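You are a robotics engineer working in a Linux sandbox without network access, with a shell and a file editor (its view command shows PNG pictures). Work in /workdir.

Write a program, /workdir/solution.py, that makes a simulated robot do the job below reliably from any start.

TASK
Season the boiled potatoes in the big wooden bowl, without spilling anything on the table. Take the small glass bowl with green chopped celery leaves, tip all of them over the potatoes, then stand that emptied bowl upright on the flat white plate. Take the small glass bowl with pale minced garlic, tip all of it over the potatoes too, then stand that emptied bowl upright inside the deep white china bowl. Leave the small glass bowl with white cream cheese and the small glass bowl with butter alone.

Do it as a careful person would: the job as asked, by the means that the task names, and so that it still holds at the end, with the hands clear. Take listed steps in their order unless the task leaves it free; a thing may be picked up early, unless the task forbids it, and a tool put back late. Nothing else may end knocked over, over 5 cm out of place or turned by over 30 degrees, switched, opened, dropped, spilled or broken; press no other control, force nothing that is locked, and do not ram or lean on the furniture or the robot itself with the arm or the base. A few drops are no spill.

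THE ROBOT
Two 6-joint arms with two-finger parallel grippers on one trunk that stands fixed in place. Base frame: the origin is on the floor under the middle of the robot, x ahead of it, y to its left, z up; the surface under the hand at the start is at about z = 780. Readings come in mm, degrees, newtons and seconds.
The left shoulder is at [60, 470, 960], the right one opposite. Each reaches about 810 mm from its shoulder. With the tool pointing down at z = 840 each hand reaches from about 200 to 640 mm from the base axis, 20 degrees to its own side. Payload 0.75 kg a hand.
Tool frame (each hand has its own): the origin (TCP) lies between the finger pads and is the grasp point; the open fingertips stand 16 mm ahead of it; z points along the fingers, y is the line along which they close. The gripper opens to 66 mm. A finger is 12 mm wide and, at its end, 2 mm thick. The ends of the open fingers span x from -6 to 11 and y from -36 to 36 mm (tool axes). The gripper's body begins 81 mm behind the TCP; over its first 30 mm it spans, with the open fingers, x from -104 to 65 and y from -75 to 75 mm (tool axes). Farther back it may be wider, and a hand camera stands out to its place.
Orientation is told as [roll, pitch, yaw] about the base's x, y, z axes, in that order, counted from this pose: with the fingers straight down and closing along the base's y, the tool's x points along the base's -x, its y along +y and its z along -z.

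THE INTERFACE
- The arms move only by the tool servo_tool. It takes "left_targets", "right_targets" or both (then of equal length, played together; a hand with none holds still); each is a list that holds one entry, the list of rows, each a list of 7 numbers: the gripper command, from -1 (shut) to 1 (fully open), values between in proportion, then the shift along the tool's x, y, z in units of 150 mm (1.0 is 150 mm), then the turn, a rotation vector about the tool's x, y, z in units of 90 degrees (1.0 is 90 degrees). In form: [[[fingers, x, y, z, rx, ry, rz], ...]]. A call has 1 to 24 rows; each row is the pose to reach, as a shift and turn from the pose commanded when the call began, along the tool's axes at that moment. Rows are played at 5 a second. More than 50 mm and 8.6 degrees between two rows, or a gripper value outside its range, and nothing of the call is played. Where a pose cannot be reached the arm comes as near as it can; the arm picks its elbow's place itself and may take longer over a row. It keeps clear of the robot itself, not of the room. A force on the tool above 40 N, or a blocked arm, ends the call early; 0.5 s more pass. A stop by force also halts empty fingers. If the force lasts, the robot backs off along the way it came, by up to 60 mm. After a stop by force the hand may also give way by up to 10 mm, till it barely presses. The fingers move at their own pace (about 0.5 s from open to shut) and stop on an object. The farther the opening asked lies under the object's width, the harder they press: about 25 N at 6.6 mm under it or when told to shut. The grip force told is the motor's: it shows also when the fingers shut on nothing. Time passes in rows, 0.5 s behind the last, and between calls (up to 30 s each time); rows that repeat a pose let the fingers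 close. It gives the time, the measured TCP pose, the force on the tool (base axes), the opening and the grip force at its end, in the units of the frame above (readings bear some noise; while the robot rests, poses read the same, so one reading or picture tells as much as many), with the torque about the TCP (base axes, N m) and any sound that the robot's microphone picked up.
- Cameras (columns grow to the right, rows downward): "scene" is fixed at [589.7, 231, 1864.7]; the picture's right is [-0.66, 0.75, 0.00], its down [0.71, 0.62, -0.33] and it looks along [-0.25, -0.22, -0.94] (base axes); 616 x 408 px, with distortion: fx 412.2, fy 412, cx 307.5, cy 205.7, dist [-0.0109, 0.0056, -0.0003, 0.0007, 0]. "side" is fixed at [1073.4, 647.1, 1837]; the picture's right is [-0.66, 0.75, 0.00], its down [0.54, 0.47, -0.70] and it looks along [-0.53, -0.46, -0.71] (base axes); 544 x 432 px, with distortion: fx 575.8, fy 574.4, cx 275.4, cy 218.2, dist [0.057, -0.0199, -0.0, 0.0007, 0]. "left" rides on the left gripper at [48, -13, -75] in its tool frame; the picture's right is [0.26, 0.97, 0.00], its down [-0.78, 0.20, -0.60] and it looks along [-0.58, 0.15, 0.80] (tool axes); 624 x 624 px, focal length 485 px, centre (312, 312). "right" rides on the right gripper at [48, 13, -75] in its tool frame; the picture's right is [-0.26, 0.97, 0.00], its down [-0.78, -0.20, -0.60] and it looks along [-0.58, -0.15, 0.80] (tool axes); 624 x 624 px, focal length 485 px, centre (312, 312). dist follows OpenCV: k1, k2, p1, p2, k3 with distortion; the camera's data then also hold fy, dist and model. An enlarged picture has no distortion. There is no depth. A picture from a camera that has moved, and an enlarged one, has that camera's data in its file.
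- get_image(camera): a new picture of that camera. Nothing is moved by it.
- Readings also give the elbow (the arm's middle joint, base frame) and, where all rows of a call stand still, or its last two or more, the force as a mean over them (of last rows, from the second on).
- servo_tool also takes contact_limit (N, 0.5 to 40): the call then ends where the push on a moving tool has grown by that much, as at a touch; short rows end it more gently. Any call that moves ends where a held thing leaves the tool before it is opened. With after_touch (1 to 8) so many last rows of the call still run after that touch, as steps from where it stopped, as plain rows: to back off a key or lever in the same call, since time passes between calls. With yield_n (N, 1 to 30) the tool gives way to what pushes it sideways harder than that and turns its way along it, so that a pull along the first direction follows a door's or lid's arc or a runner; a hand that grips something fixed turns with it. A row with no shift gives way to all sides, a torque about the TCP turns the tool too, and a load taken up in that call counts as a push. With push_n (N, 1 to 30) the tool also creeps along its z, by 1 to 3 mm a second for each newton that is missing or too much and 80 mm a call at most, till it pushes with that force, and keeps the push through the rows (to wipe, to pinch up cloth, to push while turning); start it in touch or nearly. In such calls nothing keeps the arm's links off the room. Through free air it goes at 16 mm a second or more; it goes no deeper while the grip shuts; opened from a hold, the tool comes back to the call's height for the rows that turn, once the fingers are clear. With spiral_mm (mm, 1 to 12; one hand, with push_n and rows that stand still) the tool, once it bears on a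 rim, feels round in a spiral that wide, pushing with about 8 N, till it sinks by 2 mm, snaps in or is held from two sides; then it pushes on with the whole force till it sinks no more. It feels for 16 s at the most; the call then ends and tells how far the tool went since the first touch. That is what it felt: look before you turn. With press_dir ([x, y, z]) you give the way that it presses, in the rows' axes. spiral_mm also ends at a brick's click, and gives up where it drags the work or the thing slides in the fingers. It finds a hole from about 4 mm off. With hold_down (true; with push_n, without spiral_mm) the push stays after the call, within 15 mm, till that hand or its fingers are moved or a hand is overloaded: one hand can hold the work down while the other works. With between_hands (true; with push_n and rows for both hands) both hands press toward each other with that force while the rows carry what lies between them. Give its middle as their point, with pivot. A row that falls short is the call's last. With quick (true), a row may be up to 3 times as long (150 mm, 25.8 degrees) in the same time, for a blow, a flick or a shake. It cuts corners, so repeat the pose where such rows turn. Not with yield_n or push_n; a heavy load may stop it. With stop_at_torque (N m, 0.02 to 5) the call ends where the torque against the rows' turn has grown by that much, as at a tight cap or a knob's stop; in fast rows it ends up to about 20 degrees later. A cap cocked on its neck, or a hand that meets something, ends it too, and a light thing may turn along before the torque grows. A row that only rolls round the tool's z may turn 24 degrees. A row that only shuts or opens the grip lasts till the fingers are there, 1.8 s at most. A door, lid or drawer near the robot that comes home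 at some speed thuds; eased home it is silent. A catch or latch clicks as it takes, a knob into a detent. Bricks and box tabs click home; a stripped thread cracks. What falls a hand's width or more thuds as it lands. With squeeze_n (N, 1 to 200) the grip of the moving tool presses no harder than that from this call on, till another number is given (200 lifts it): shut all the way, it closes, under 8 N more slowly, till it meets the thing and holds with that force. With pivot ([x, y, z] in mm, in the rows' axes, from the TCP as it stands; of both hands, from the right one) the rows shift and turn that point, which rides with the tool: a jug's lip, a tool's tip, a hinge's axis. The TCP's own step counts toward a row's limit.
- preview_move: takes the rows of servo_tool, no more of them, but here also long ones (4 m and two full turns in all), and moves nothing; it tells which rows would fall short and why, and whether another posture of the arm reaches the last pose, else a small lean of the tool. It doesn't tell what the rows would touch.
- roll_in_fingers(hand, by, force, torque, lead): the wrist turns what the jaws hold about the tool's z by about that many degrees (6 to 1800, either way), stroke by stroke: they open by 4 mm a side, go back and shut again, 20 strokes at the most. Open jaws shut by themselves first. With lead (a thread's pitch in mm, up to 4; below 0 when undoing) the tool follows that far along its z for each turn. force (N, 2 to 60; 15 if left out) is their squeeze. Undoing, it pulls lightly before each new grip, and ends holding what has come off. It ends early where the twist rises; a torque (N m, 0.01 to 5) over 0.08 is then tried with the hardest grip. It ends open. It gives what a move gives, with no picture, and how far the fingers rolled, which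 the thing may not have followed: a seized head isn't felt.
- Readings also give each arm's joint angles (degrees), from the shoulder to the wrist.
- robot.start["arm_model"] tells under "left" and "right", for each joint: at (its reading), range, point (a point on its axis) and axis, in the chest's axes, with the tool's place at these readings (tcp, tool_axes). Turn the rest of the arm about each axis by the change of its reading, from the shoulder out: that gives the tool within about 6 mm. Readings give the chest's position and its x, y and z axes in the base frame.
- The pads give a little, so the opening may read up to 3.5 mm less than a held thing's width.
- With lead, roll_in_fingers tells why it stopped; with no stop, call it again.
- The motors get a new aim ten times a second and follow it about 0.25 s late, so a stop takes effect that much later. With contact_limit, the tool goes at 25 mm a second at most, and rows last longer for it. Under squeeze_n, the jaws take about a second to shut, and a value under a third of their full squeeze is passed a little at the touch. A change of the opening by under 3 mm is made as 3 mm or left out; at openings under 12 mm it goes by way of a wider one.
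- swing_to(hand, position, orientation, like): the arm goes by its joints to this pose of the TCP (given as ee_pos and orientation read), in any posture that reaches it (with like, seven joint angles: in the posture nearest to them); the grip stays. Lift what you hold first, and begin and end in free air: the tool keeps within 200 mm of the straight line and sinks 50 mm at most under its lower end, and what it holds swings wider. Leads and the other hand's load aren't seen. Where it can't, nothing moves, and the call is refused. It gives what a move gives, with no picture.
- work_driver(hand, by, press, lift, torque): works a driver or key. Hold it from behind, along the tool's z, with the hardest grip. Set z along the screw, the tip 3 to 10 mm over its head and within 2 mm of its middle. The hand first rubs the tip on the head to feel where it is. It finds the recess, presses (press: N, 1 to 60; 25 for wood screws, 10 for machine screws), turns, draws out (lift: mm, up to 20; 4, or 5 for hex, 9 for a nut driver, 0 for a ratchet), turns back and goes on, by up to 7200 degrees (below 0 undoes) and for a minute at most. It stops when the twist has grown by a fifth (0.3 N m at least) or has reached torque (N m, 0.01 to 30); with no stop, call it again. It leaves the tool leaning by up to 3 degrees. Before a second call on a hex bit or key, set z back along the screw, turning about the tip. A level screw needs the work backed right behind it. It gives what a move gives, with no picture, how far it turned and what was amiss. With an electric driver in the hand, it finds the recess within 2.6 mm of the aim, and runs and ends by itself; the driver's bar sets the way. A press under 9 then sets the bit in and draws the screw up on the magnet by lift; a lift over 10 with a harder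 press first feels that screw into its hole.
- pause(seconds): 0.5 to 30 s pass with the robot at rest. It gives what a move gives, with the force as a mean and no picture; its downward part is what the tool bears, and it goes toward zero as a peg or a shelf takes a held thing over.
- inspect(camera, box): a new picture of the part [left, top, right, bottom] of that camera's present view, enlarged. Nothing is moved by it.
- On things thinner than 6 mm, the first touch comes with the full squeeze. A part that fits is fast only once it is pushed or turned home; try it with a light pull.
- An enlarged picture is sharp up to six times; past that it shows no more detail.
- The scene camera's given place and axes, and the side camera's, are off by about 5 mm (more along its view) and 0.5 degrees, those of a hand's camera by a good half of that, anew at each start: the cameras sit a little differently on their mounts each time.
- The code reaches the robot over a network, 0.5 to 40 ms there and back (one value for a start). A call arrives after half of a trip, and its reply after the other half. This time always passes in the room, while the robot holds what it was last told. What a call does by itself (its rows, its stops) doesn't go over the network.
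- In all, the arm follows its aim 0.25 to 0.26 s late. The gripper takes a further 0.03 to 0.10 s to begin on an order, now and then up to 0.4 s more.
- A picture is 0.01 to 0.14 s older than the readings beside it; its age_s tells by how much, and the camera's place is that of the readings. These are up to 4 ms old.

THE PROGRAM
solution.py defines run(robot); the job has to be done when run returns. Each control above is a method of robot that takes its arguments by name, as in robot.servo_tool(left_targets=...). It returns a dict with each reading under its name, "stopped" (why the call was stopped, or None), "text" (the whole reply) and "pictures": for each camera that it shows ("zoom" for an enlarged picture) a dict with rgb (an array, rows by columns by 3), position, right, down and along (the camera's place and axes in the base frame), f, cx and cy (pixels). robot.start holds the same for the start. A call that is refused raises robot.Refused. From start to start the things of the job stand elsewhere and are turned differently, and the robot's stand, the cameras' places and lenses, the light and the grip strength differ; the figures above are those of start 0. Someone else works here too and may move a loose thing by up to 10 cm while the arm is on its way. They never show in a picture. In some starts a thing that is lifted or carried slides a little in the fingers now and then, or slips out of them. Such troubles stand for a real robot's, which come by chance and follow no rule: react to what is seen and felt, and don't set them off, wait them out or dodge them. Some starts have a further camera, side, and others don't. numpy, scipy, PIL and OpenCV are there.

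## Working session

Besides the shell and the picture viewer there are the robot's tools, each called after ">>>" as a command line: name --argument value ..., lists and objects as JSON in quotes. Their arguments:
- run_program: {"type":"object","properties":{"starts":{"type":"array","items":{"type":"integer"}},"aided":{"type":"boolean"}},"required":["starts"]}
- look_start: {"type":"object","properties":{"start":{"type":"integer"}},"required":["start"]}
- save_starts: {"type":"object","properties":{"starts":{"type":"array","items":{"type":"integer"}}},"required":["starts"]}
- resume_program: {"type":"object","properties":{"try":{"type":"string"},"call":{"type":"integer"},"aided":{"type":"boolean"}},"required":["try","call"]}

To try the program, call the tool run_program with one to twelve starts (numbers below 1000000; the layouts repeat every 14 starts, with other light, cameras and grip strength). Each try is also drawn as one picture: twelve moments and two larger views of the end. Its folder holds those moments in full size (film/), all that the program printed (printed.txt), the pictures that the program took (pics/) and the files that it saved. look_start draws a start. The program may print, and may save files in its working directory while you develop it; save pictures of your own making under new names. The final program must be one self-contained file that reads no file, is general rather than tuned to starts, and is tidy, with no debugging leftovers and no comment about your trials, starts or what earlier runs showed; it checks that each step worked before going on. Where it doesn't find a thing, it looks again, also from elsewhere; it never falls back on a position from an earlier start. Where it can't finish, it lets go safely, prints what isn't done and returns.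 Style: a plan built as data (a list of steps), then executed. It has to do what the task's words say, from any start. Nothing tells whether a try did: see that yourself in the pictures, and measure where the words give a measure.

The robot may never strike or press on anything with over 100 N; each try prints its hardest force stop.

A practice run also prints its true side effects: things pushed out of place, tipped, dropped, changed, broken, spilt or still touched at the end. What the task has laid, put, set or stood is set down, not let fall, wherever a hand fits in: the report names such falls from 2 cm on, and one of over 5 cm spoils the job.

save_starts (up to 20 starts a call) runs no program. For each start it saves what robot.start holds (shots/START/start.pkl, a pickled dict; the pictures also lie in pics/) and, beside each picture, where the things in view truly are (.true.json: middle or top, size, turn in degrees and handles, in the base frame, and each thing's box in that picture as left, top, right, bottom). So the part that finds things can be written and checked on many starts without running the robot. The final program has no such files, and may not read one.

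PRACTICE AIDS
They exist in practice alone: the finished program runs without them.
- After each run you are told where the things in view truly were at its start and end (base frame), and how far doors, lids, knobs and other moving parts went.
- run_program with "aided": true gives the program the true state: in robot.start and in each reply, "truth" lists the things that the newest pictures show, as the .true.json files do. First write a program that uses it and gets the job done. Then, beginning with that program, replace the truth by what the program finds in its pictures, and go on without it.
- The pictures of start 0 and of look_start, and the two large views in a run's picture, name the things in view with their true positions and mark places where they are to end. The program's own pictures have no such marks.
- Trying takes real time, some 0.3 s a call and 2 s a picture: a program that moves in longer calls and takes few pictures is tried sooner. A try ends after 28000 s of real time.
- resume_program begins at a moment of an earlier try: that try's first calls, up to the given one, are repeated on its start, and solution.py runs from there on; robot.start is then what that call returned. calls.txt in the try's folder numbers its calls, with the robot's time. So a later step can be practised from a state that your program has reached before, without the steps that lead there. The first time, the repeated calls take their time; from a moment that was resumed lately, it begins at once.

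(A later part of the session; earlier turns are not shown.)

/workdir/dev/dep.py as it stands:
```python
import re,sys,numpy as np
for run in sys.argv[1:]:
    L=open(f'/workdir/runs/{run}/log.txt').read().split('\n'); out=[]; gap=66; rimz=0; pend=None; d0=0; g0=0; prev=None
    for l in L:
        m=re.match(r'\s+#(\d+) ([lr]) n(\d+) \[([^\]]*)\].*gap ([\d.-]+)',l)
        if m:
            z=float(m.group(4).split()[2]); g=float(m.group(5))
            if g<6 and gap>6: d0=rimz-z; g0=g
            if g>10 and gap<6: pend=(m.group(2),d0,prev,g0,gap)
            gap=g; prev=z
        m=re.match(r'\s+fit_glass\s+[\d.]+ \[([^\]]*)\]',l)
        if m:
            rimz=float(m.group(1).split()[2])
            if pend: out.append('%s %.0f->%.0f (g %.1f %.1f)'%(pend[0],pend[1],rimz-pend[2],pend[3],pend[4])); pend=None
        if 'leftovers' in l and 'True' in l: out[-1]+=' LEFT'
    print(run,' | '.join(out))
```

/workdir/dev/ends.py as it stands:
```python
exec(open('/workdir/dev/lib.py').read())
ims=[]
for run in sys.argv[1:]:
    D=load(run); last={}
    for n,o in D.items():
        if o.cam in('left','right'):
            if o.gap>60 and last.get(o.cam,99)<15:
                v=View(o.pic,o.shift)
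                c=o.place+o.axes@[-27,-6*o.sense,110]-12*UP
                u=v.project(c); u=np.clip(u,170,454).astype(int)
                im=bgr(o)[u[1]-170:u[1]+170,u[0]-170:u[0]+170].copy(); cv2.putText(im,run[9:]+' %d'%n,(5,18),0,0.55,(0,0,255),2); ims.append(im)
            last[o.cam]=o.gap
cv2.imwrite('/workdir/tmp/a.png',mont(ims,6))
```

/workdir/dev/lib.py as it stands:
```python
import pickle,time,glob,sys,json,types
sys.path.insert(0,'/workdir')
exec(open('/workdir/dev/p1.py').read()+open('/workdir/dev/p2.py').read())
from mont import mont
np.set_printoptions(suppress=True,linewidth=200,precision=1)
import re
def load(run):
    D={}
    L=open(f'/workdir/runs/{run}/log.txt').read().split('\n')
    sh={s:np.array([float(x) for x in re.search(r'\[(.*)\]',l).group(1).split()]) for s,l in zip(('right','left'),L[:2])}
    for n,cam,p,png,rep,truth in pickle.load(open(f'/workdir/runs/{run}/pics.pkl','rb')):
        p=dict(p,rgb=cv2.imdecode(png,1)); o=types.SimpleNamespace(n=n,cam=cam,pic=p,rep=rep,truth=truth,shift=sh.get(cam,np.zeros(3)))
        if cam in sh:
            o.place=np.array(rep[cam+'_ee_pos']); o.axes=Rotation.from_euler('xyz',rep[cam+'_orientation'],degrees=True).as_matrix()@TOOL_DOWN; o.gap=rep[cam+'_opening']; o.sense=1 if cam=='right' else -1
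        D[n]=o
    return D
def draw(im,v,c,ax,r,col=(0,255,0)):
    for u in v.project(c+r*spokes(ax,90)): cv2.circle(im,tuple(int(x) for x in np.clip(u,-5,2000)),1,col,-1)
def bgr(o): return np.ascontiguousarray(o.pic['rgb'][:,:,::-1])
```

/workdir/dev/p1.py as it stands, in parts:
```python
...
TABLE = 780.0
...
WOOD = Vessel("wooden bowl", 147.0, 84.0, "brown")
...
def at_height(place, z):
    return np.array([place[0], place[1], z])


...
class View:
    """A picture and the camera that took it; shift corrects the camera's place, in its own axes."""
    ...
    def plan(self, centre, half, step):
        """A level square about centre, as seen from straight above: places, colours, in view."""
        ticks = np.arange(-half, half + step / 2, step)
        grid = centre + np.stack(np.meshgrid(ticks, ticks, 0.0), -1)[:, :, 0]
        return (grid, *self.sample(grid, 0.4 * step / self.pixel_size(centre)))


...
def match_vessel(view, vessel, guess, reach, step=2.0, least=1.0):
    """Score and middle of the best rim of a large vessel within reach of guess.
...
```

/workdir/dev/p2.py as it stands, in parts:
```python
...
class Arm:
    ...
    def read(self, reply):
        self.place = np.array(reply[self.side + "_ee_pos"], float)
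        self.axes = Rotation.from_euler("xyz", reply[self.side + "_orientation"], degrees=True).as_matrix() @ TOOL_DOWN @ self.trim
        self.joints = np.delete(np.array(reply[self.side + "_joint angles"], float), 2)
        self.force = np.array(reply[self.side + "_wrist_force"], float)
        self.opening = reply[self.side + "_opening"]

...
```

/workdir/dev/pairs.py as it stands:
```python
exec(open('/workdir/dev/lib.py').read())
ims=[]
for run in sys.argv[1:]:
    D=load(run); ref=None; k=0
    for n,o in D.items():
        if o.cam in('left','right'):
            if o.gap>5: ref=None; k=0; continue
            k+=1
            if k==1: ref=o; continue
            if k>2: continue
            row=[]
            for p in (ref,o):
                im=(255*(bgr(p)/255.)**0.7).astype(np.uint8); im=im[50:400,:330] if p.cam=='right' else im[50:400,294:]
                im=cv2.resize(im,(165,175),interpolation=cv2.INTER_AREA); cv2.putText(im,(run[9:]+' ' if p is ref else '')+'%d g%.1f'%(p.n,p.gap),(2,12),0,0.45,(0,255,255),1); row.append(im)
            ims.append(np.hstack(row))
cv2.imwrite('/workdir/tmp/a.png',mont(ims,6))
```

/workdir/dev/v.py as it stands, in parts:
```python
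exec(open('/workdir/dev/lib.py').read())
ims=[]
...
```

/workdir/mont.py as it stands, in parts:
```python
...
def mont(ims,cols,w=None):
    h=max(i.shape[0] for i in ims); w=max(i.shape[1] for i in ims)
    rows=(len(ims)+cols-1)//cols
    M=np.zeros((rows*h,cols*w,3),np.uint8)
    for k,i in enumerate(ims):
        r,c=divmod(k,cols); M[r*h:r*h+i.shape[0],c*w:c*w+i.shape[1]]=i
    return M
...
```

>>> run_program --starts '[36,37,38,39,40,41,42,43,44,45,46,47]'

```text
start 36: the program ran to its end; ended at 157 s after 102 calls; force stops 0; side effects: none; picture: runs/034_start36/film.png
truly, at the start (base frame, mm): small glass bowl middle [600.0, -180.0, 801.0], turned -90.0 degrees; wooden bowl middle [580.0, 50.0, 822.0], turned -90.0 degrees; side plate middle [445.0, -190.0, 790.0], turned -90.0 degrees; small glass bowl middle [593.0, 293.0, 801.0], turned -13.0 degrees; serving dish middle [410.0, 364.0, 814.0], turned 73.0 degrees; serving spoon middle [484.0, 46.0, 845.0], turned -134.0 degrees; potato piece middle [507.0, 61.0, 798.0], turned -89.0 degrees; potato piece middle [521.0, 75.0, 795.0], turned -89.0 degrees; potato piece middle [531.0, 47.0, 815.0], turned -97.0 degrees; potato piece middle [570.0, 95.0, 814.0], turned -86.0 degrees; potato piece middle [523.0, 30.0, 798.0], turned -93.0 degrees; dish cloth middle [651.0, -651.0, 769.0], its own corners [[484.0, -523.0, 769.0], [521.0, -808.0, 769.0], [809.0, -775.0, 769.0], [771.0, -490.0, 770.0]], 100% lying open; potato piece middle [552.0, 74.0, 797.0], turned -91.0 degrees; potato piece middle [563.0, 50.0, 811.0], turned -85.0 degrees
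truly, at the end (base frame, mm): small glass bowl middle [435.0, -185.0, 807.0], turned -81.0 degrees; wooden bowl middle [580.0, 50.0, 822.0], turned -90.0 degrees; side plate middle [445.0, -190.0, 790.0], turned -90.0 degrees; small glass bowl middle [401.0, 358.0, 809.0], turned -35.0 degrees; serving dish middle [401.0, 367.0, 814.0], turned 72.0 degrees; dish cloth middle [651.0, -651.0, 769.0], its own corners [[484.0, -523.0, 769.0], [521.0, -808.0, 769.0], [809.0, -775.0, 769.0], [771.0, -490.0, 770.0]], 100% lying open; teaspoon middle [670.0, 750.0, 787.0], turned -78.0 degrees
Both bowls are emptied over the potatoes and stand in their places.

start 37: the program ran to its end; ended at 153 s after 97 calls; force stops 0; side effects: none; picture: runs/034_start37/film.png
truly, at the start (base frame, mm): small glass bowl middle [550.0, -230.0, 801.0], turned -90.0 degrees; wooden bowl middle [530.0, 0.0, 822.0], turned -90.0 degrees; side plate middle [395.0, -240.0, 790.0], turned -90.0 degrees; small glass bowl middle [530.0, 257.0, 801.0], turned 130.0 degrees; serving dish middle [380.0, 240.0, 814.0], turned -90.0 degrees; serving spoon middle [434.0, -4.0, 845.0], turned -134.0 degrees; potato piece middle [457.0, 11.0, 798.0], turned -89.0 degrees; potato piece middle [487.0, -59.0, 800.0], turned -90.0 degrees; potato piece middle [481.0, -2.0, 815.0], turned -97.0 degrees; potato piece middle [504.0, -75.0, 801.0], turned -92.0 degrees; potato piece middle [471.0, 25.0, 795.0], turned -89.0 degrees; potato piece middle [509.0, -40.0, 814.0], turned -89.0 degrees; potato piece middle [473.0, -19.0, 798.0], turned -93.0 degrees; potato piece middle [539.0, -93.0, 807.0], turned -90.0 degrees; potato piece middle [531.0, -61.0, 814.0],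 turned -83.0 degrees; potato piece middle [494.0, -38.0, 794.0], turned -98.0 degrees
truly, at the end (base frame, mm): small glass bowl middle [395.0, -242.0, 807.0], turned -68.0 degrees; wooden bowl middle [530.0, 0.0, 822.0], turned -90.0 degrees; side plate middle [395.0, -240.0, 790.0], turned -90.0 degrees; small glass bowl middle [375.0, 236.0, 809.0], turned 120.0 degrees; serving dish middle [375.0, 244.0, 814.0], turned -90.0 degrees; teaspoon middle [620.0, 700.0, 787.0], turned -78.0 degrees; dish cloth middle [601.0, -701.0, 769.0], its own corners [[434.0, -573.0, 769.0], [471.0, -857.0, 769.0], [759.0, -825.0, 769.0], [721.0, -540.0, 770.0]], 100% lying open
truly, parts that move: kitchen scale tare button slides from 0 (shut) to 2 (open) mm: -0 at the start, -0 to -0 on the way, -0 at the end
Both bowls are emptied over the potatoes and stand in their places.

start 38: the program ran to its end; ended at 207 s after 144 calls; force stops 0; side effects: none; picture: runs/034_start38/film.png
truly, at the start (base frame, mm): small glass bowl middle [600.0, -230.0, 801.0], turned -90.0 degrees; wooden bowl middle [580.0, 0.0, 822.0], turned -90.0 degrees; side plate middle [426.0, -287.0, 790.0], turned -102.0 degrees; small glass bowl middle [584.0, 313.0, 801.0], turned 74.0 degrees; serving dish middle [417.0, 321.0, 814.0], turned 1.0 degrees; serving spoon middle [484.0, -4.0, 845.0], turned -134.0 degrees; potato piece middle [507.0, 11.0, 798.0], turned -89.0 degrees; potato piece middle [521.0, 25.0, 795.0], turned -89.0 degrees; potato piece middle [531.0, -2.0, 815.0], turned -97.0 degrees; potato piece middle [570.0, 45.0, 814.0], turned -86.0 degrees; potato piece middle [523.0, -19.0, 798.0], turned -93.0 degrees; potato piece middle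 [552.0, 24.0, 797.0], turned -91.0 degrees; potato piece middle [563.0, 0.0, 811.0], turned -85.0 degrees; potato piece middle [601.0, 69.0, 803.0], turned -92.0 degrees; potato piece middle [584.0, 22.0, 809.0], turned -97.0 degrees
truly, at the end (base frame, mm): small glass bowl middle [415.0, -281.0, 807.0], turned -74.0 degrees; wooden bowl middle [580.0, 0.0, 822.0], turned -90.0 degrees; side plate middle [426.0, -287.0, 790.0], turned -102.0 degrees; small glass bowl middle [415.0, 320.0, 809.0], turned 74.0 degrees; serving dish middle [412.0, 325.0, 814.0], turned 3.0 degrees; teaspoon middle [670.0, 700.0, 787.0], turned -78.0 degrees; dish cloth middle [651.0, -701.0, 769.0], its own corners [[484.0, -573.0, 769.0], [521.0, -857.0, 769.0], [809.0, -825.0, 769.0], [771.0, -540.0, 770.0]], 100% lying open
truly, parts that move: kitchen scale tare button slides from 0 (shut) to 2 (open) mm: -0 at the start, -0 to -0 on the way, -0 at the end
Trouble: the celery bowl has slid in the fingers.
Both bowls are emptied over the potatoes and stand in their places.

start 39: the program ran to its end; ended at 159 s after 105 calls; force stops 0; side effects: none; picture: runs/034_start39/film.png
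truly, at the start (base frame, mm): small glass bowl middle [600.0, -180.0, 801.0], turned -90.0 degrees; wooden bowl middle [580.0, 50.0, 822.0], turned -90.0 degrees; side plate middle [445.0, -190.0, 790.0], turned -90.0 degrees; small glass bowl middle [590.0, 359.0, 801.0], turned -176.0 degrees; serving dish middle [428.0, 317.0, 814.0], turned -56.0 degrees; serving spoon middle [484.0, 46.0, 845.0], turned -134.0 degrees; potato piece middle [507.0, 61.0, 798.0], turned -89.0 degrees; potato piece middle [521.0, 75.0, 795.0], turned -89.0 degrees; potato piece middle [531.0, 47.0, 815.0], turned -97.0 degrees; potato piece middle [570.0, 95.0, 814.0], turned -86.0 degrees; potato piece middle [523.0, 30.0, 798.0], turned -93.0 degrees; potato piece middle [537.0, -10.0, 800.0], turned -90.0 degrees; potato piece middle [552.0, 74.0, 797.0], turned -91.0 degrees; potato piece middle [563.0, 50.0, 811.0], turned -85.0 degrees; potato piece middle [554.0, -25.0, 801.0], turned -92.0 degrees; potato piece middle [559.0, 10.0, 814.0], turned -89.0 degrees
truly, at the end (base frame, mm): small glass bowl middle [447.0, -202.0, 807.0], turned -88.0 degrees; wooden bowl middle [580.0, 50.0, 822.0], turned -90.0 degrees; side plate middle [445.0, -190.0, 790.0], turned -90.0 degrees; small glass bowl middle [426.0, 313.0, 809.0], turned 169.0 degrees; serving dish middle [421.0, 320.0, 814.0], turned -55.0 degrees; dish cloth middle [651.0, -651.0, 769.0], its own corners [[484.0, -523.0, 769.0], [521.0, -808.0, 769.0], [809.0, -775.0, 769.0], [771.0, -490.0, 770.0]], 100% lying open; teaspoon middle [670.0, 750.0, 787.0], turned -78.0 degrees
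truly, parts that move: kitchen scale tare button slides from 0 (shut) to 2 (open) mm: -0 at the start, -0 to -0 on the way, -0 at the end
Both bowls are emptied over the potatoes and stand in their places.

start 40: the program ran to its end; ended at 259 s after 179 calls; force stops 0; side effects: none; picture: runs/034_start40/film.png
truly, at the start (base frame, mm): small glass bowl middle [550.0, -230.0, 801.0], turned -90.0 degrees; wooden bowl middle [530.0, 0.0, 822.0], turned -90.0 degrees; side plate middle [395.0, -240.0, 790.0], turned -90.0 degrees; small glass bowl middle [540.0, 230.0, 801.0], turned -90.0 degrees; serving dish middle [402.0, 280.0, 814.0], turned -88.0 degrees; serving spoon middle [434.0, -4.0, 845.0], turned -134.0 degrees; potato piece middle [457.0, 11.0, 798.0], turned -89.0 degrees; potato piece middle [481.0, -2.0, 815.0], turned -97.0 degrees; potato piece middle [471.0, 25.0, 795.0], turned -89.0 degrees; potato piece middle [520.0, 45.0, 814.0], turned -86.0 degrees; potato piece middle [473.0, -19.0, 798.0], turned -93.0 degrees; dish cloth middle [601.0, -701.0, 769.0], its own corners [[434.0, -573.0, 769.0], [471.0, -857.0, 769.0], [759.0, -825.0, 769.0], [721.0, -540.0, 770.0]], 100% lying open; potato piece middle [502.0, 24.0, 797.0], turned -91.0 degrees; potato piece middle [513.0, 0.0, 811.0], turned -85.0 degrees; potato piece middle [509.0, -40.0, 814.0], turned -89.0 degrees; potato piece middle [534.0, 22.0, 809.0], turned -97.0 degrees
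truly, at the end (base frame, mm): small glass bowl middle [400.0, -248.0, 807.0], turned -88.0 degrees; wooden bowl middle [530.0, 0.0, 822.0], turned -90.0 degrees; side plate middle [395.0, -240.0, 790.0], turned -90.0 degrees; small glass bowl middle [390.0, 283.0, 809.0], turned -64.0 degrees; serving dish middle [393.0, 285.0, 814.0], turned -91.0 degrees; teaspoon middle [620.0, 700.0, 787.0], turned -78.0 degrees; dish cloth middle [601.0, -701.0, 769.0], its own corners [[434.0, -573.0, 769.0], [471.0, -857.0, 769.0], [759.0, -825.0, 769.0], [721.0, -540.0, 770.0]], 100% lying open
truly, parts that move: kitchen scale tare button slides from 0 (shut) to 2 (open) mm: -0 at the start, -0 to -0 on the way, -0 at the end; salt spout flap turns from 0 (shut) to 55 (open) degrees: -0 at the start, -0 to -0 on the way, -0 at the end
Trouble: the celery bowl has slid in the fingers.
Trouble: the celery bowl has slid in the fingers.
Both bowls are emptied over the potatoes and stand in their places.

start 41: the program ran to its end; ended at 207 s after 142 calls; force stops 0; side effects: none; picture: runs/034_start41/film.png
truly, at the start (base frame, mm): small glass bowl middle [600.0, -180.0, 801.0], turned -90.0 degrees; wooden bowl middle [580.0, 50.0, 822.0], turned -90.0 degrees; side plate middle [425.0, -238.0, 790.0], turned -100.0 degrees; small glass bowl middle [590.0, 264.0, 801.0], turned -170.0 degrees; serving dish middle [426.0, 400.0, 814.0], turned -78.0 degrees; serving spoon middle [484.0, 46.0, 845.0], turned -134.0 degrees; potato piece middle [537.0, -10.0, 800.0], turned -90.0 degrees; potato piece middle [507.0, 61.0, 798.0], turned -89.0 degrees; potato piece middle [523.0, 30.0, 798.0], turned -93.0 degrees; potato piece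 middle [531.0, 47.0, 815.0], turned -97.0 degrees; potato piece middle [554.0, -25.0, 801.0], turned -92.0 degrees; potato piece middle [559.0, 10.0, 814.0], turned -89.0 degrees
truly, at the end (base frame, mm): small glass bowl middle [425.0, -241.0, 807.0], turned -77.0 degrees; wooden bowl middle [580.0, 50.0, 822.0], turned -90.0 degrees; side plate middle [425.0, -238.0, 790.0], turned -100.0 degrees; small glass bowl middle [425.0, 402.0, 809.0], turned 178.0 degrees; serving dish middle [422.0, 404.0, 814.0], turned -76.0 degrees; dish cloth middle [651.0, -651.0, 769.0], its own corners [[484.0, -523.0, 769.0], [521.0, -808.0, 769.0], [809.0, -775.0, 769.0], [771.0, -490.0, 770.0]], 100% lying open; teaspoon middle [670.0, 750.0, 787.0], turned -78.0 degrees
Trouble: the celery bowl has slid in the fingers.
Both bowls are emptied over the potatoes and stand in their places.

start 42: the program ran to its end; ended at 162 s after 100 calls; force stops 0; side effects: none; picture: runs/034_start42/film.png
truly, at the start (base frame, mm): small glass bowl middle [550.0, -230.0, 801.0], turned -90.0 degrees; wooden bowl middle [530.0, 0.0, 822.0], turned -90.0 degrees; side plate middle [388.0, -296.0, 790.0], turned 93.0 degrees; small glass bowl middle [541.0, 316.0, 801.0], turned -7.0 degrees; serving dish middle [371.0, 265.0, 814.0], turned 61.0 degrees; serving spoon middle [434.0, -4.0, 845.0], turned -134.0 degrees; potato piece middle [457.0, 11.0, 798.0], turned -89.0 degrees; potato piece middle [481.0, -3.0, 815.0], turned -97.0 degrees; potato piece middle [471.0, 25.0, 795.0], turned -89.0 degrees; potato piece middle [520.0, 45.0, 814.0], turned -86.0 degrees; potato piece middle [472.0, -20.0, 798.0], turned -93.0 degrees; potato piece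 middle [502.0, 24.0, 797.0], turned -91.0 degrees; potato piece middle [487.0, -60.0, 800.0], turned -90.0 degrees; potato piece middle [513.0, 0.0, 811.0], turned -85.0 degrees; potato piece middle [509.0, -40.0, 814.0], turned -89.0 degrees; potato piece middle [504.0, -75.0, 801.0], turned -92.0 degrees
truly, at the end (base frame, mm): small glass bowl middle [387.0, -286.0, 807.0], turned -69.0 degrees; wooden bowl middle [530.0, 0.0, 822.0], turned -90.0 degrees; side plate middle [388.0, -296.0, 790.0], turned 93.0 degrees; small glass bowl middle [376.0, 259.0, 809.0], turned -33.0 degrees; serving dish middle [371.0, 265.0, 814.0], turned 62.0 degrees; teaspoon middle [620.0, 700.0, 787.0], turned -78.0 degrees; dish cloth middle [601.0, -701.0, 769.0], its own corners [[434.0, -573.0, 769.0], [471.0, -858.0, 769.0], [759.0, -825.0, 769.0], [721.0, -540.0, 770.0]], 100% lying open
truly, parts that move: kitchen scale tare button slides from 0 (shut) to 2 (open) mm: -0 at the start, -0 to -0 on the way, -0 at the end
Both bowls are emptied over the potatoes and stand in their places.

start 43: the program ran to its end; ended at 206 s after 135 calls; force stops 0; side effects: none; picture: runs/034_start43/film.png
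truly, at the start (base frame, mm): small glass bowl middle [500.0, -230.0, 801.0], turned -90.0 degrees; wooden bowl middle [480.0, 0.0, 822.0], turned -90.0 degrees; side plate middle [345.0, -240.0, 790.0], turned -90.0 degrees; small glass bowl middle [490.0, 230.0, 801.0], turned -90.0 degrees; serving dish middle [330.0, 312.0, 814.0], turned -25.0 degrees; serving spoon middle [384.0, -4.0, 845.0], turned -134.0 degrees; potato piece middle [431.0, -2.0, 815.0], turned -97.0 degrees; potato piece middle [437.0, -59.0, 800.0], turned -90.0 degrees; potato piece middle [423.0, -19.0, 798.0], turned -93.0 degrees; potato piece middle [407.0, 11.0, 798.0], turned -89.0 degrees; potato piece middle [459.0, -40.0, 814.0], turned -89.0 degrees; potato piece middle [454.0, -75.0, 801.0], turned -92.0 degrees; potato piece middle [470.0, 45.0, 814.0], turned -86.0 degrees; potato piece middle [421.0, 25.0, 795.0], turned -89.0 degrees; potato piece middle [444.0, -38.0, 794.0], turned -98.0 degrees; potato piece middle [481.0, -61.0, 814.0], turned -83.0 degrees
truly, at the end (base frame, mm): small glass bowl middle [344.0, -237.0, 807.0], turned -69.0 degrees; wooden bowl middle [480.0, 0.0, 822.0], turned -90.0 degrees; side plate middle [345.0, -240.0, 790.0], turned -90.0 degrees; small glass bowl middle [328.0, 321.0, 809.0], turned -50.0 degrees; serving dish middle [329.0, 320.0, 814.0], turned -19.0 degrees; teaspoon middle [570.0, 700.0, 787.0], turned -78.0 degrees; dish cloth middle [551.0, -701.0, 769.0], its own corners [[384.0, -573.0, 769.0], [421.0, -857.0, 769.0], [709.0, -825.0, 769.0], [671.0, -540.0, 770.0]], 100% lying open; kitchen scale tare button middle [679.0, 635.0, 799.0], slid to -0.0 (shut 0.0, open 2.0)
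truly, parts that move: kitchen scale tare button slides from 0 (shut) to 2 (open) mm: -0 at the start, -0 to -0 on the way, -0 at the end; salt spout flap turns from 0 (shut) to 55 (open) degrees: -0 at the start, -0 to -0 on the way, -0 at the end
Trouble: the garlic bowl has slid in the fingers.
Both bowls are emptied over the potatoes and stand in their places.

start 44: the program ran to its end; ended at 232 s after 147 calls; force stops 0; side effects: none; picture: runs/034_start44/film.png
truly, at the start (base frame, mm): small glass bowl middle [550.0, -230.0, 801.0], turned -90.0 degrees; wooden bowl middle [530.0, 0.0, 822.0], turned -90.0 degrees; side plate middle [372.0, -261.0, 790.0], turned -89.0 degrees; small glass bowl middle [543.0, 277.0, 801.0], turned -84.0 degrees; serving dish middle [358.0, 255.0, 814.0], turned 161.0 degrees; serving spoon middle [434.0, -4.0, 845.0], turned -134.0 degrees; potato piece middle [457.0, 11.0, 798.0], turned -89.0 degrees; potato piece middle [471.0, 25.0, 795.0], turned -89.0 degrees; potato piece middle [481.0, -2.0, 815.0], turned -97.0 degrees; potato piece middle [520.0, 45.0, 814.0], turned -86.0 degrees; potato piece middle [482.0, 5.0, 796.0], turned -92.0 degrees; potato piece middle [502.0, 24.0, 797.0], turned -91.0 degrees; potato piece middle [473.0, -19.0, 798.0], turned -93.0 degrees; potato piece middle [513.0, 0.0, 811.0], turned -85.0 degrees; potato piece middle [528.0, 42.0, 796.0], turned -89.0 degrees; potato piece middle [551.0, 69.0, 803.0], turned -92.0 degrees
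truly, at the end (base frame, mm): small glass bowl middle [375.0, -266.0, 807.0], turned -62.0 degrees; wooden bowl middle [530.0, 0.0, 822.0], turned -90.0 degrees; side plate middle [372.0, -261.0, 790.0], turned -90.0 degrees; small glass bowl middle [358.0, 256.0, 809.0], turned -121.0 degrees; serving dish middle [353.0, 261.0, 814.0], turned 162.0 degrees; dish cloth middle [601.0, -701.0, 769.0], its own corners [[434.0, -573.0, 769.0], [471.0, -857.0, 769.0], [759.0, -825.0, 769.0], [721.0, -540.0, 770.0]], 100% lying open; teaspoon middle [620.0, 700.0, 787.0], turned -78.0 degrees
truly, parts that move: kitchen scale tare button slides from 0 (shut) to 2 (open) mm: -0 at the start, -0 to -0 on the way, -0 at the end
Trouble: something is left in the garlic bowl.
Both bowls are emptied over the potatoes and stand in their places.

start 45: the program ran to its end; ended at 158 s after 99 calls; force stops 0; side effects: none; picture: runs/034_start45/film.png
truly, at the start (base frame, mm): small glass bowl middle [550.0, -230.0, 801.0], turned -90.0 degrees; wooden bowl middle [530.0, 0.0, 822.0], turned -90.0 degrees; side plate middle [395.0, -240.0, 790.0], turned -90.0 degrees; small glass bowl middle [545.0, 264.0, 801.0], turned 3.0 degrees; serving dish middle [366.0, 296.0, 814.0], turned -111.0 degrees; serving spoon middle [434.0, -4.0, 845.0], turned -134.0 degrees; potato piece middle [457.0, 11.0, 798.0], turned -89.0 degrees; potato piece middle [471.0, 25.0, 795.0], turned -89.0 degrees; potato piece middle [481.0, -3.0, 815.0], turned -97.0 degrees; potato piece middle [520.0, 45.0, 814.0], turned -86.0 degrees; potato piece middle [502.0, 24.0, 797.0], turned -91.0 degrees; potato piece middle [472.0, -20.0, 798.0], turned -93.0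 degrees; potato piece middle [513.0, 0.0, 811.0], turned -85.0 degrees; potato piece middle [551.0, 69.0, 803.0], turned -92.0 degrees; potato piece middle [534.0, 22.0, 809.0], turned -97.0 degrees; potato piece middle [569.0, 47.0, 817.0], turned -82.0 degrees
truly, at the end (base frame, mm): small glass bowl middle [396.0, -242.0, 807.0], turned -67.0 degrees; wooden bowl middle [530.0, 0.0, 822.0], turned -90.0 degrees; side plate middle [395.0, -240.0, 790.0], turned -90.0 degrees; small glass bowl middle [366.0, 305.0, 809.0], turned -4.0 degrees; serving dish middle [362.0, 303.0, 814.0], turned -108.0 degrees; teaspoon middle [620.0, 700.0, 787.0], turned -78.0 degrees; dish cloth middle [601.0, -701.0, 769.0], its own corners [[434.0, -573.0, 769.0], [471.0, -858.0, 769.0], [759.0, -825.0, 769.0], [721.0, -540.0, 770.0]], 100% lying open
truly, parts that move: kitchen scale tare button slides from 0 (shut) to 2 (open) mm: -0 at the start, -0 to -0 on the way, -0 at the end; salt spout flap turns from 0 (shut) to 55 (open) degrees: -0 at the start, -0 to -0 on the way, -0 at the end
Both bowls are emptied over the potatoes and stand in their places.

start 46: the program ran to its end; ended at 240 s after 147 calls; force stops 0; side effects: none; picture: runs/034_start46/film.png
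truly, at the start (base frame, mm): small glass bowl middle [500.0, -230.0, 801.0], turned -90.0 degrees; wooden bowl middle [480.0, 0.0, 822.0], turned -90.0 degrees; side plate middle [345.0, -240.0, 790.0], turned -90.0 degrees; small glass bowl middle [477.0, 334.0, 801.0], turned -55.0 degrees; serving dish middle [307.0, 306.0, 814.0], turned 73.0 degrees; serving spoon middle [384.0, -4.0, 845.0], turned -134.0 degrees; potato piece middle [431.0, -3.0, 815.0], turned -97.0 degrees; potato piece middle [470.0, 45.0, 814.0], turned -86.0 degrees; potato piece middle [437.0, -60.0, 800.0], turned -90.0 degrees; potato piece middle [407.0, 11.0, 798.0], turned -89.0 degrees; potato piece middle [422.0, -20.0, 798.0], turned -93.0 degrees; potato piece middle [459.0, -40.0, 814.0], turned -89.0 degrees; potato piece middle [421.0, 25.0, 795.0], turned -89.0 degrees; potato piece middle [454.0, -75.0, 801.0], turned -92.0 degrees; potato piece middle [444.0, -38.0, 794.0], turned -98.0 degrees; potato piece middle [452.0, 24.0, 797.0], turned -91.0 degrees
truly, at the end (base frame, mm): small glass bowl middle [345.0, -245.0, 807.0], turned -62.0 degrees; wooden bowl middle [480.0, 0.0, 822.0], turned -90.0 degrees; side plate middle [345.0, -240.0, 790.0], turned -90.0 degrees; small glass bowl middle [284.0, 295.0, 809.0], turned -7.0 degrees; serving dish middle [283.0, 299.0, 814.0], turned 64.0 degrees; teaspoon middle [570.0, 700.0, 787.0], turned -78.0 degrees; dish cloth middle [551.0, -701.0, 769.0], its own corners [[384.0, -573.0, 769.0], [421.0, -858.0, 769.0], [709.0, -825.0, 769.0], [671.0, -540.0, 770.0]], 100% lying open; kitchen scale tare button middle [679.0, 635.0, 799.0], slid to -0.0 (shut 0.0, open 2.0)
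truly, parts that move: kitchen scale tare button slides from 0 (shut) to 2 (open) mm: -0 at the start, -0 to -0 on the way, -0 at the end; salt spout flap turns from 0 (shut) to 55 (open) degrees: -0 at the start, -0 to -0 on the way, -0 at the end
Trouble: something is left in the garlic bowl.
Both bowls are emptied over the potatoes and stand in their places.

start 47: the program ran to its end; ended at 152 s after 98 calls; force stops 0; side effects: none; picture: runs/034_start47/film.png
truly, at the start (base frame, mm): small glass bowl middle [500.0, -180.0, 801.0], turned -90.0 degrees; wooden bowl middle [480.0, 50.0, 822.0], turned -90.0 degrees; side plate middle [345.0, -190.0, 790.0], turned -90.0 degrees; small glass bowl middle [478.0, 346.0, 801.0], turned 94.0 degrees; serving dish middle [319.0, 395.0, 814.0], turned -16.0 degrees; serving spoon middle [384.0, 46.0, 845.0], turned -134.0 degrees; potato piece middle [470.0, 95.0, 814.0], turned -86.0 degrees; potato piece middle [407.0, 61.0, 798.0], turned -89.0 degrees; potato piece middle [421.0, 75.0, 795.0], turned -89.0 degrees; potato piece middle [431.0, 48.0, 815.0], turned -97.0 degrees; potato piece middle [501.0, 119.0, 803.0], turned -92.0 degrees; potato piece middle [519.0, 98.0, 817.0], turned -82.0 degrees; potato piece middle [452.0, 74.0, 797.0], turned -91.0 degrees; potato piece middle [478.0, 92.0, 796.0], turned -89.0 degrees; potato piece middle [463.0, 50.0, 811.0], turned -85.0 degrees; potato piece middle [484.0, 72.0, 809.0], turned -97.0 degrees
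truly, at the end (base frame, mm): small glass bowl middle [351.0, -204.0, 807.0], turned -64.0 degrees; wooden bowl middle [480.0, 50.0, 822.0], turned -90.0 degrees; side plate middle [345.0, -190.0, 790.0], turned -90.0 degrees; small glass bowl middle [315.0, 393.0, 809.0], turned 82.0 degrees; serving dish middle [312.0, 392.0, 814.0], turned -17.0 degrees; teaspoon middle [570.0, 750.0, 787.0], turned -78.0 degrees; dish cloth middle [551.0, -651.0, 769.0], its own corners [[384.0, -523.0, 769.0], [421.0, -807.0, 769.0], [709.0, -775.0, 769.0], [671.0, -490.0, 770.0]], 100% lying open; kitchen scale tare button middle [679.0, 685.0, 799.0], slid to -0.0 (shut 0.0, open 2.0)
truly, parts that move: kitchen scale tare button slides from 0 (shut) to 2 (open) mm: -0 at the start, -0 to -0 on the way, -0 at the end
Both bowls are emptied over the potatoes and stand in their places.
```

```bash
cd /workdir; R=$(ls runs | grep ^034); sed -i 's/if g<6 and gap>6/if g<5.5 and gap>5.5/; s/if g>10 and gap<6/if g>10 and gap<5.5/' dev/dep.py; python3 dev/dep.py $R; grep -H ' grip ' runs/034*/log.txt | sed 's/runs.034_start//; s/.log.txt: *grip//' | tr '\n' '|'; python3 dev/pairs.py $R; cp tmp/a.png tmp/b.png; sed -i 's/mont(ims,6)/mont([cv2.resize(i,(240,240),interpolation=cv2.INTER_AREA) for i in ims],8)/' dev/ends.py; python3 dev/ends.py $R; ls runs/034_start36/ runs/034_start36/film runs/034_start36/pics | head -60
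```

```text
034_start36 r 3->2 (g 2.5 2.5) | l 5->4 (g 3.8 3.2)
034_start37 r 6->-8 (g 5.1 2.9) | l 8->10 (g 3.7 4.4)
034_start38 r 7->4 (g 4.1 3.0) | r 7->6 (g 3.0 3.0) | l 8->4 (g 4.1 3.3)
034_start39 r 7->5 (g 4.6 3.8) | l 8->8 (g 2.7 3.2)
034_start40 r 6->6 (g 4.4 3.6) | r 7->4 (g 3.5 2.6) | r 5->0 (g 4.7 2.7) | l 7->2 (g 3.4 2.5)
034_start41 r 5->2 (g 4.3 3.5) | r 8->7 (g 4.9 2.7) | l 6->1 (g 3.2 3.0)
034_start42 r 7->6 (g 4.8 3.5) | l 7->23 (g 3.6 3.6)
034_start43 r 6->2 (g 5.0 3.5) | l 6->-7 (g 5.2 2.5) | l 7->0 (g 3.8 3.8)
034_start44 r 6->6 (g 3.1 2.7) | l 5->5 (g 4.9 3.4) LEFT | l 9->12 (g 3.9 3.6)
034_start45 r 7->3 (g 3.9 2.5) | l 6->4 (g 5.1 3.9)
034_start46 r 8->6 (g 4.4 3.8) | l 8->1 (g 4.2 3.1) LEFT | l 8->10 (g 4.0 3.4)
034_start47 r 8->10 (g 3.6 3.6) | l 6->5 (g 4.3 3.2)
36 3.1 -> 1.1 |36 4.7 -> 4.7 nomatch|37 6.3 -> 6.3 nomatch|37 8.2 -> 8.2 |38 6.6 -> -7.4 |38 7.1 -> 3.1 |38 7.5 -> 7.5 nomatch|39 6.9 -> 0.9 |39 7.5 -> 3.5 |40 6.5 -> -11.5 |40 7.4 -> -2.6 |40 5.0 -> 5.0 nomatch|40 7.2 -> 1.2 |41 5.0 -> -7.0 |41 8.0 -> 8.0 nomatch|41 6.4 -> 2.4 |42 7.0 -> 7.0 nomatch|42 7.2 -> 7.2 nomatch|43 6.3 -> 6.3 nomatch|43 5.9 -> -6.1 |43 7.1 -> 7.1 nomatch|44 6.2 -> 0.2 |44 5.4 -> 5.4 nomatch|45 6.9 -> 6.9 nomatch|45 5.7 -> 5.7 nomatch|46 7.8 -> -0.2 |46 7.6 -> 7.6 nomatch|47 7.7 -> 3.7 |47 6.1 -> 6.1 nomatch|runs/034_start36/:
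calls.txt
film
film.png
log.txt
pics
pics.pkl
printed.txt
solution.py

runs/034_start36/film:
00_0s.png
01_9s.png
02_25s.png
03_38s.png
04_58s.png
05_78s.png
06_82s.png
07_99s.png
08_116s.png
09_140s.png
10_156s.png
11_157s.png

runs/034_start36/pics:
000_left.json
000_left.png
000_right.json
000_right.png
000_scene.json
000_scene.png
000_side.json
000_side.png
004_scene.json
004_scene.png
005_scene.json
005_scene.png
006_zoom.json
006_zoom.png
007_zoom.json
007_zoom.png
011_right.json
011_right.png
015_right.json
015_right.png
018_right.json
018_right.png
025_right.json
025_right.png
028_right.json
028_right.png
029_scene.json
029_scene.png
041_right.json
041_right.png
058_right.json
058_right.png
062_scene.json
062_scene.png
063_scene.json
```

View /workdir/tmp/b.png

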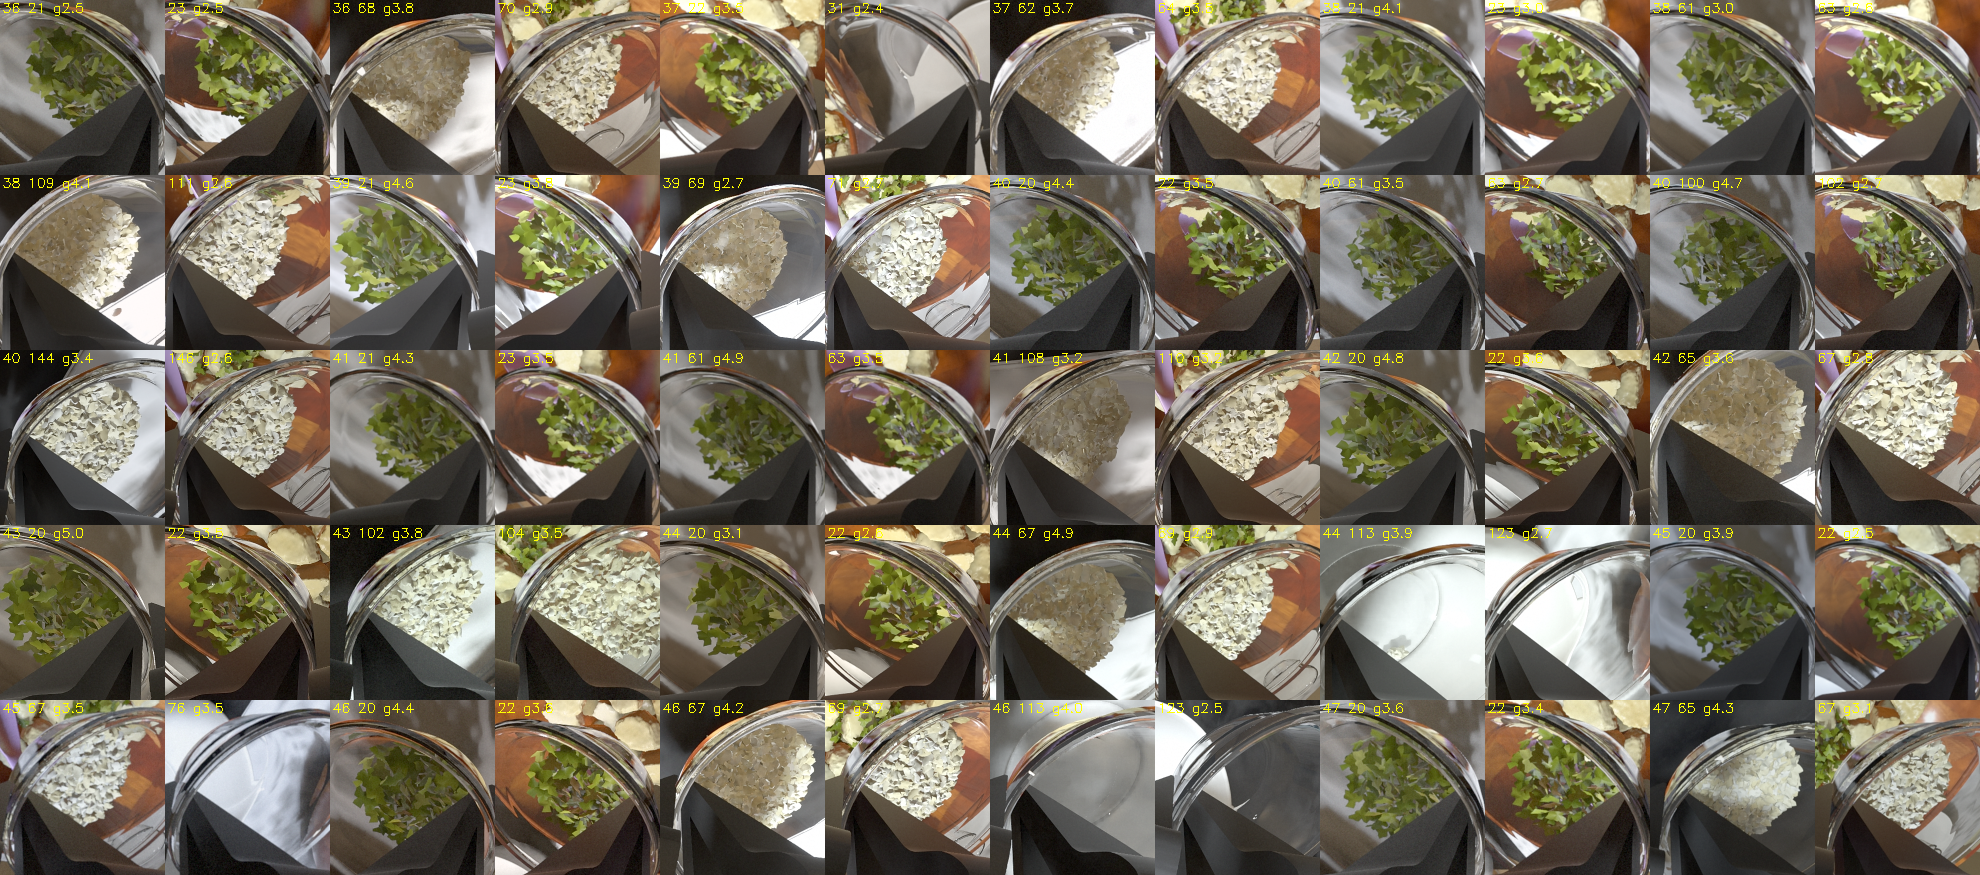

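View /workdir/tmp/a.png

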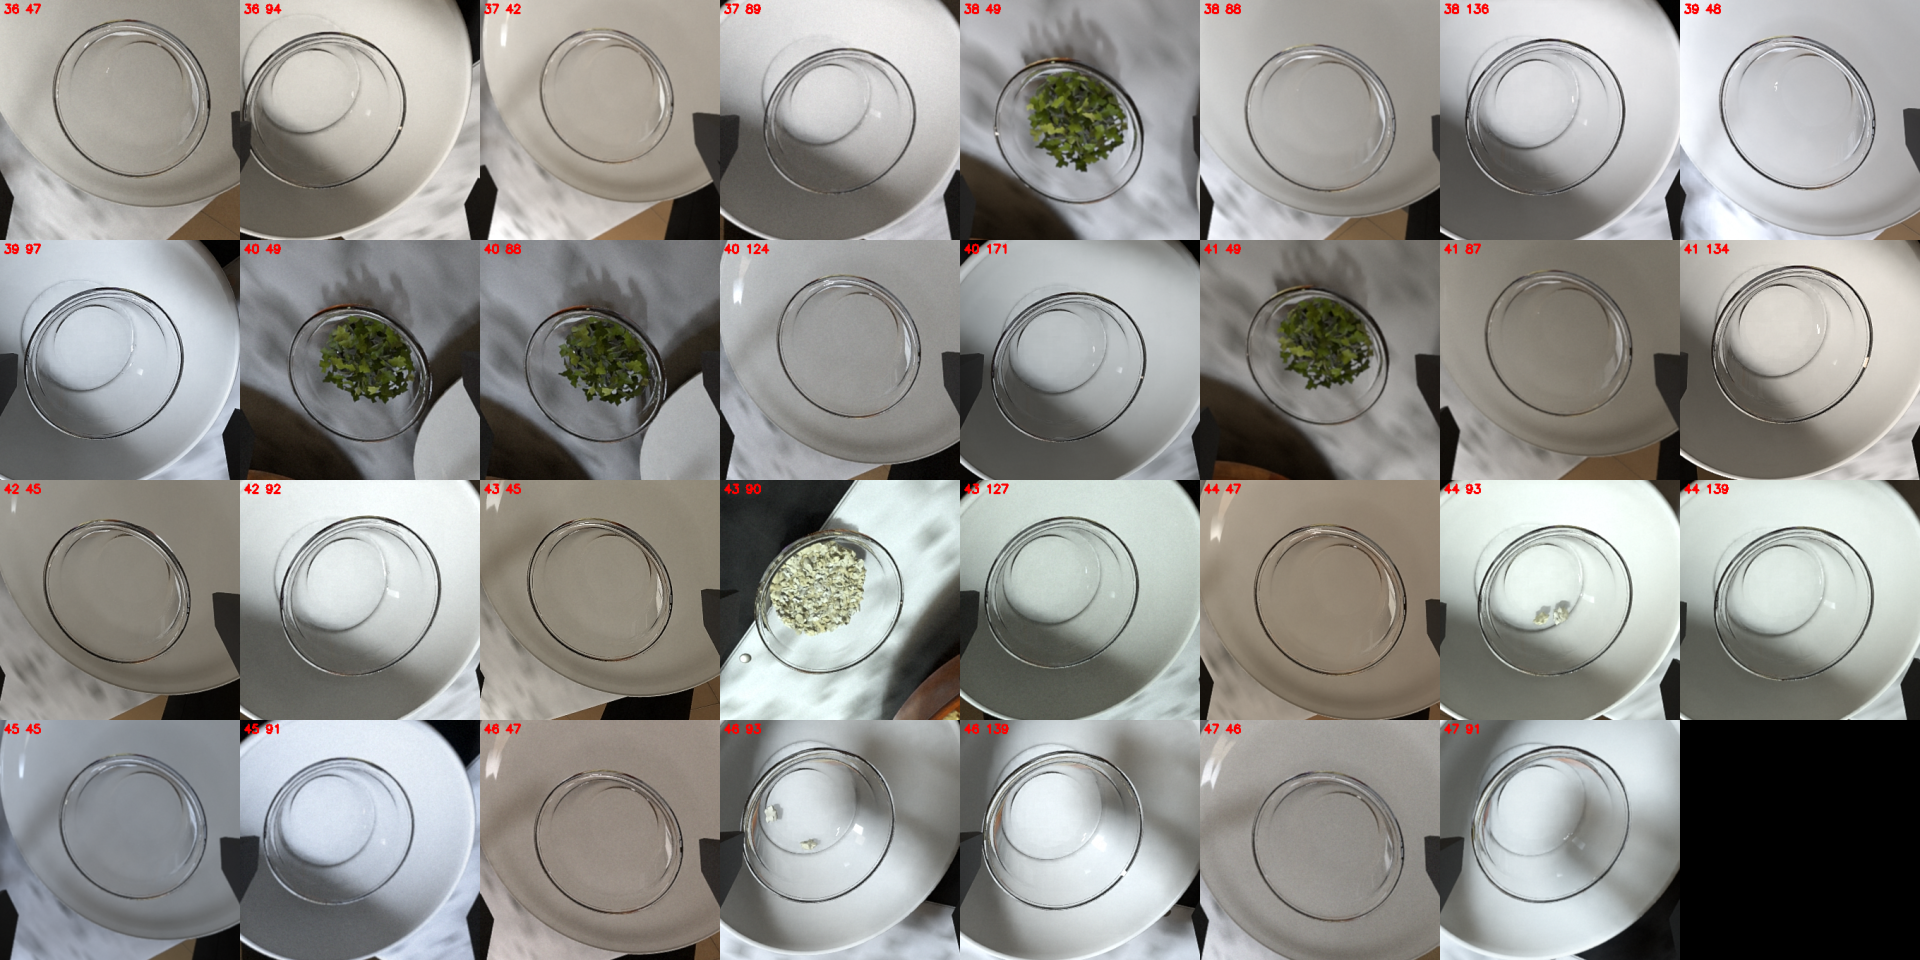

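```bash
cd /workdir; cat > dev/stray.py <<'E'
exec(open('/workdir/dev/lib.py').read())
def pic(f):
    j=json.load(open(f[:-4]+'.json')); j['rgb']=cv2.imread(f)[:,:,::-1]
    return j
ims=[]
for run in sys.argv[1:]:
    F=sorted(glob.glob(f'/workdir/runs/{run}/pics/*_scene.png')); a,b=View(pic(F[1])),View(pic(F[-1]))
    sc,w=match_vessel(b,WOOD,np.array([480,20,WOOD.rim_z]),520)
    c=at_height(w,TABLE)+[-20,20,0]
    A,B=[v.plan(c,400,1.4)[1][130:-110].transpose(1,0,2)[::1] if 0 else v.plan(c,400,1.4)[1][:,110:-110] for v in (a,b)]
    A=A*B.mean((0,1))/A.mean((0,1))
    d=np.abs(cv2.GaussianBlur(np.sqrt(A+5)-np.sqrt(B+5),(0,0),1.5)-cv2.GaussianBlur(np.sqrt(A+5)-np.sqrt(B+5),(0,0),8)).max(-1)
    im=(255*(B/255.)**0.8).astype(np.uint8)[:,:,::-1].copy()
    e=cv2.dilate((d>0.55).astype(np.uint8),np.ones((9,9),np.uint8)); cs,_=cv2.findContours(e,cv2.RETR_EXTERNAL,cv2.CHAIN_APPROX_SIMPLE); cv2.drawContours(im,cs,-1,(255,0,255),1)
    cv2.putText(im,run[9:],(5,18),0,0.6,(0,0,255),2); ims.append(im)
cv2.imwrite('/workdir/tmp/a.png',mont(ims,6))
E
head -c 600 runs/034_start36/pics/004_scene.json; python3 dev/stray.py $(ls runs | grep ^034)
```

```text
{"position": [478.0, -213.6, 2070.2], "right": [0.9468, 0.3219, 0.0], "down": [0.3127, -0.9195, -0.2383], "along": [-0.0767, 0.2256, -0.9712], "f": 484.1, "cx": 307.5, "cy": 205.7, "fy": 483.8, "dist": [-0.0109, 0.0056, -0.0003, 0.0007, 0], "model": "radial", "age_s": 0.042}
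```

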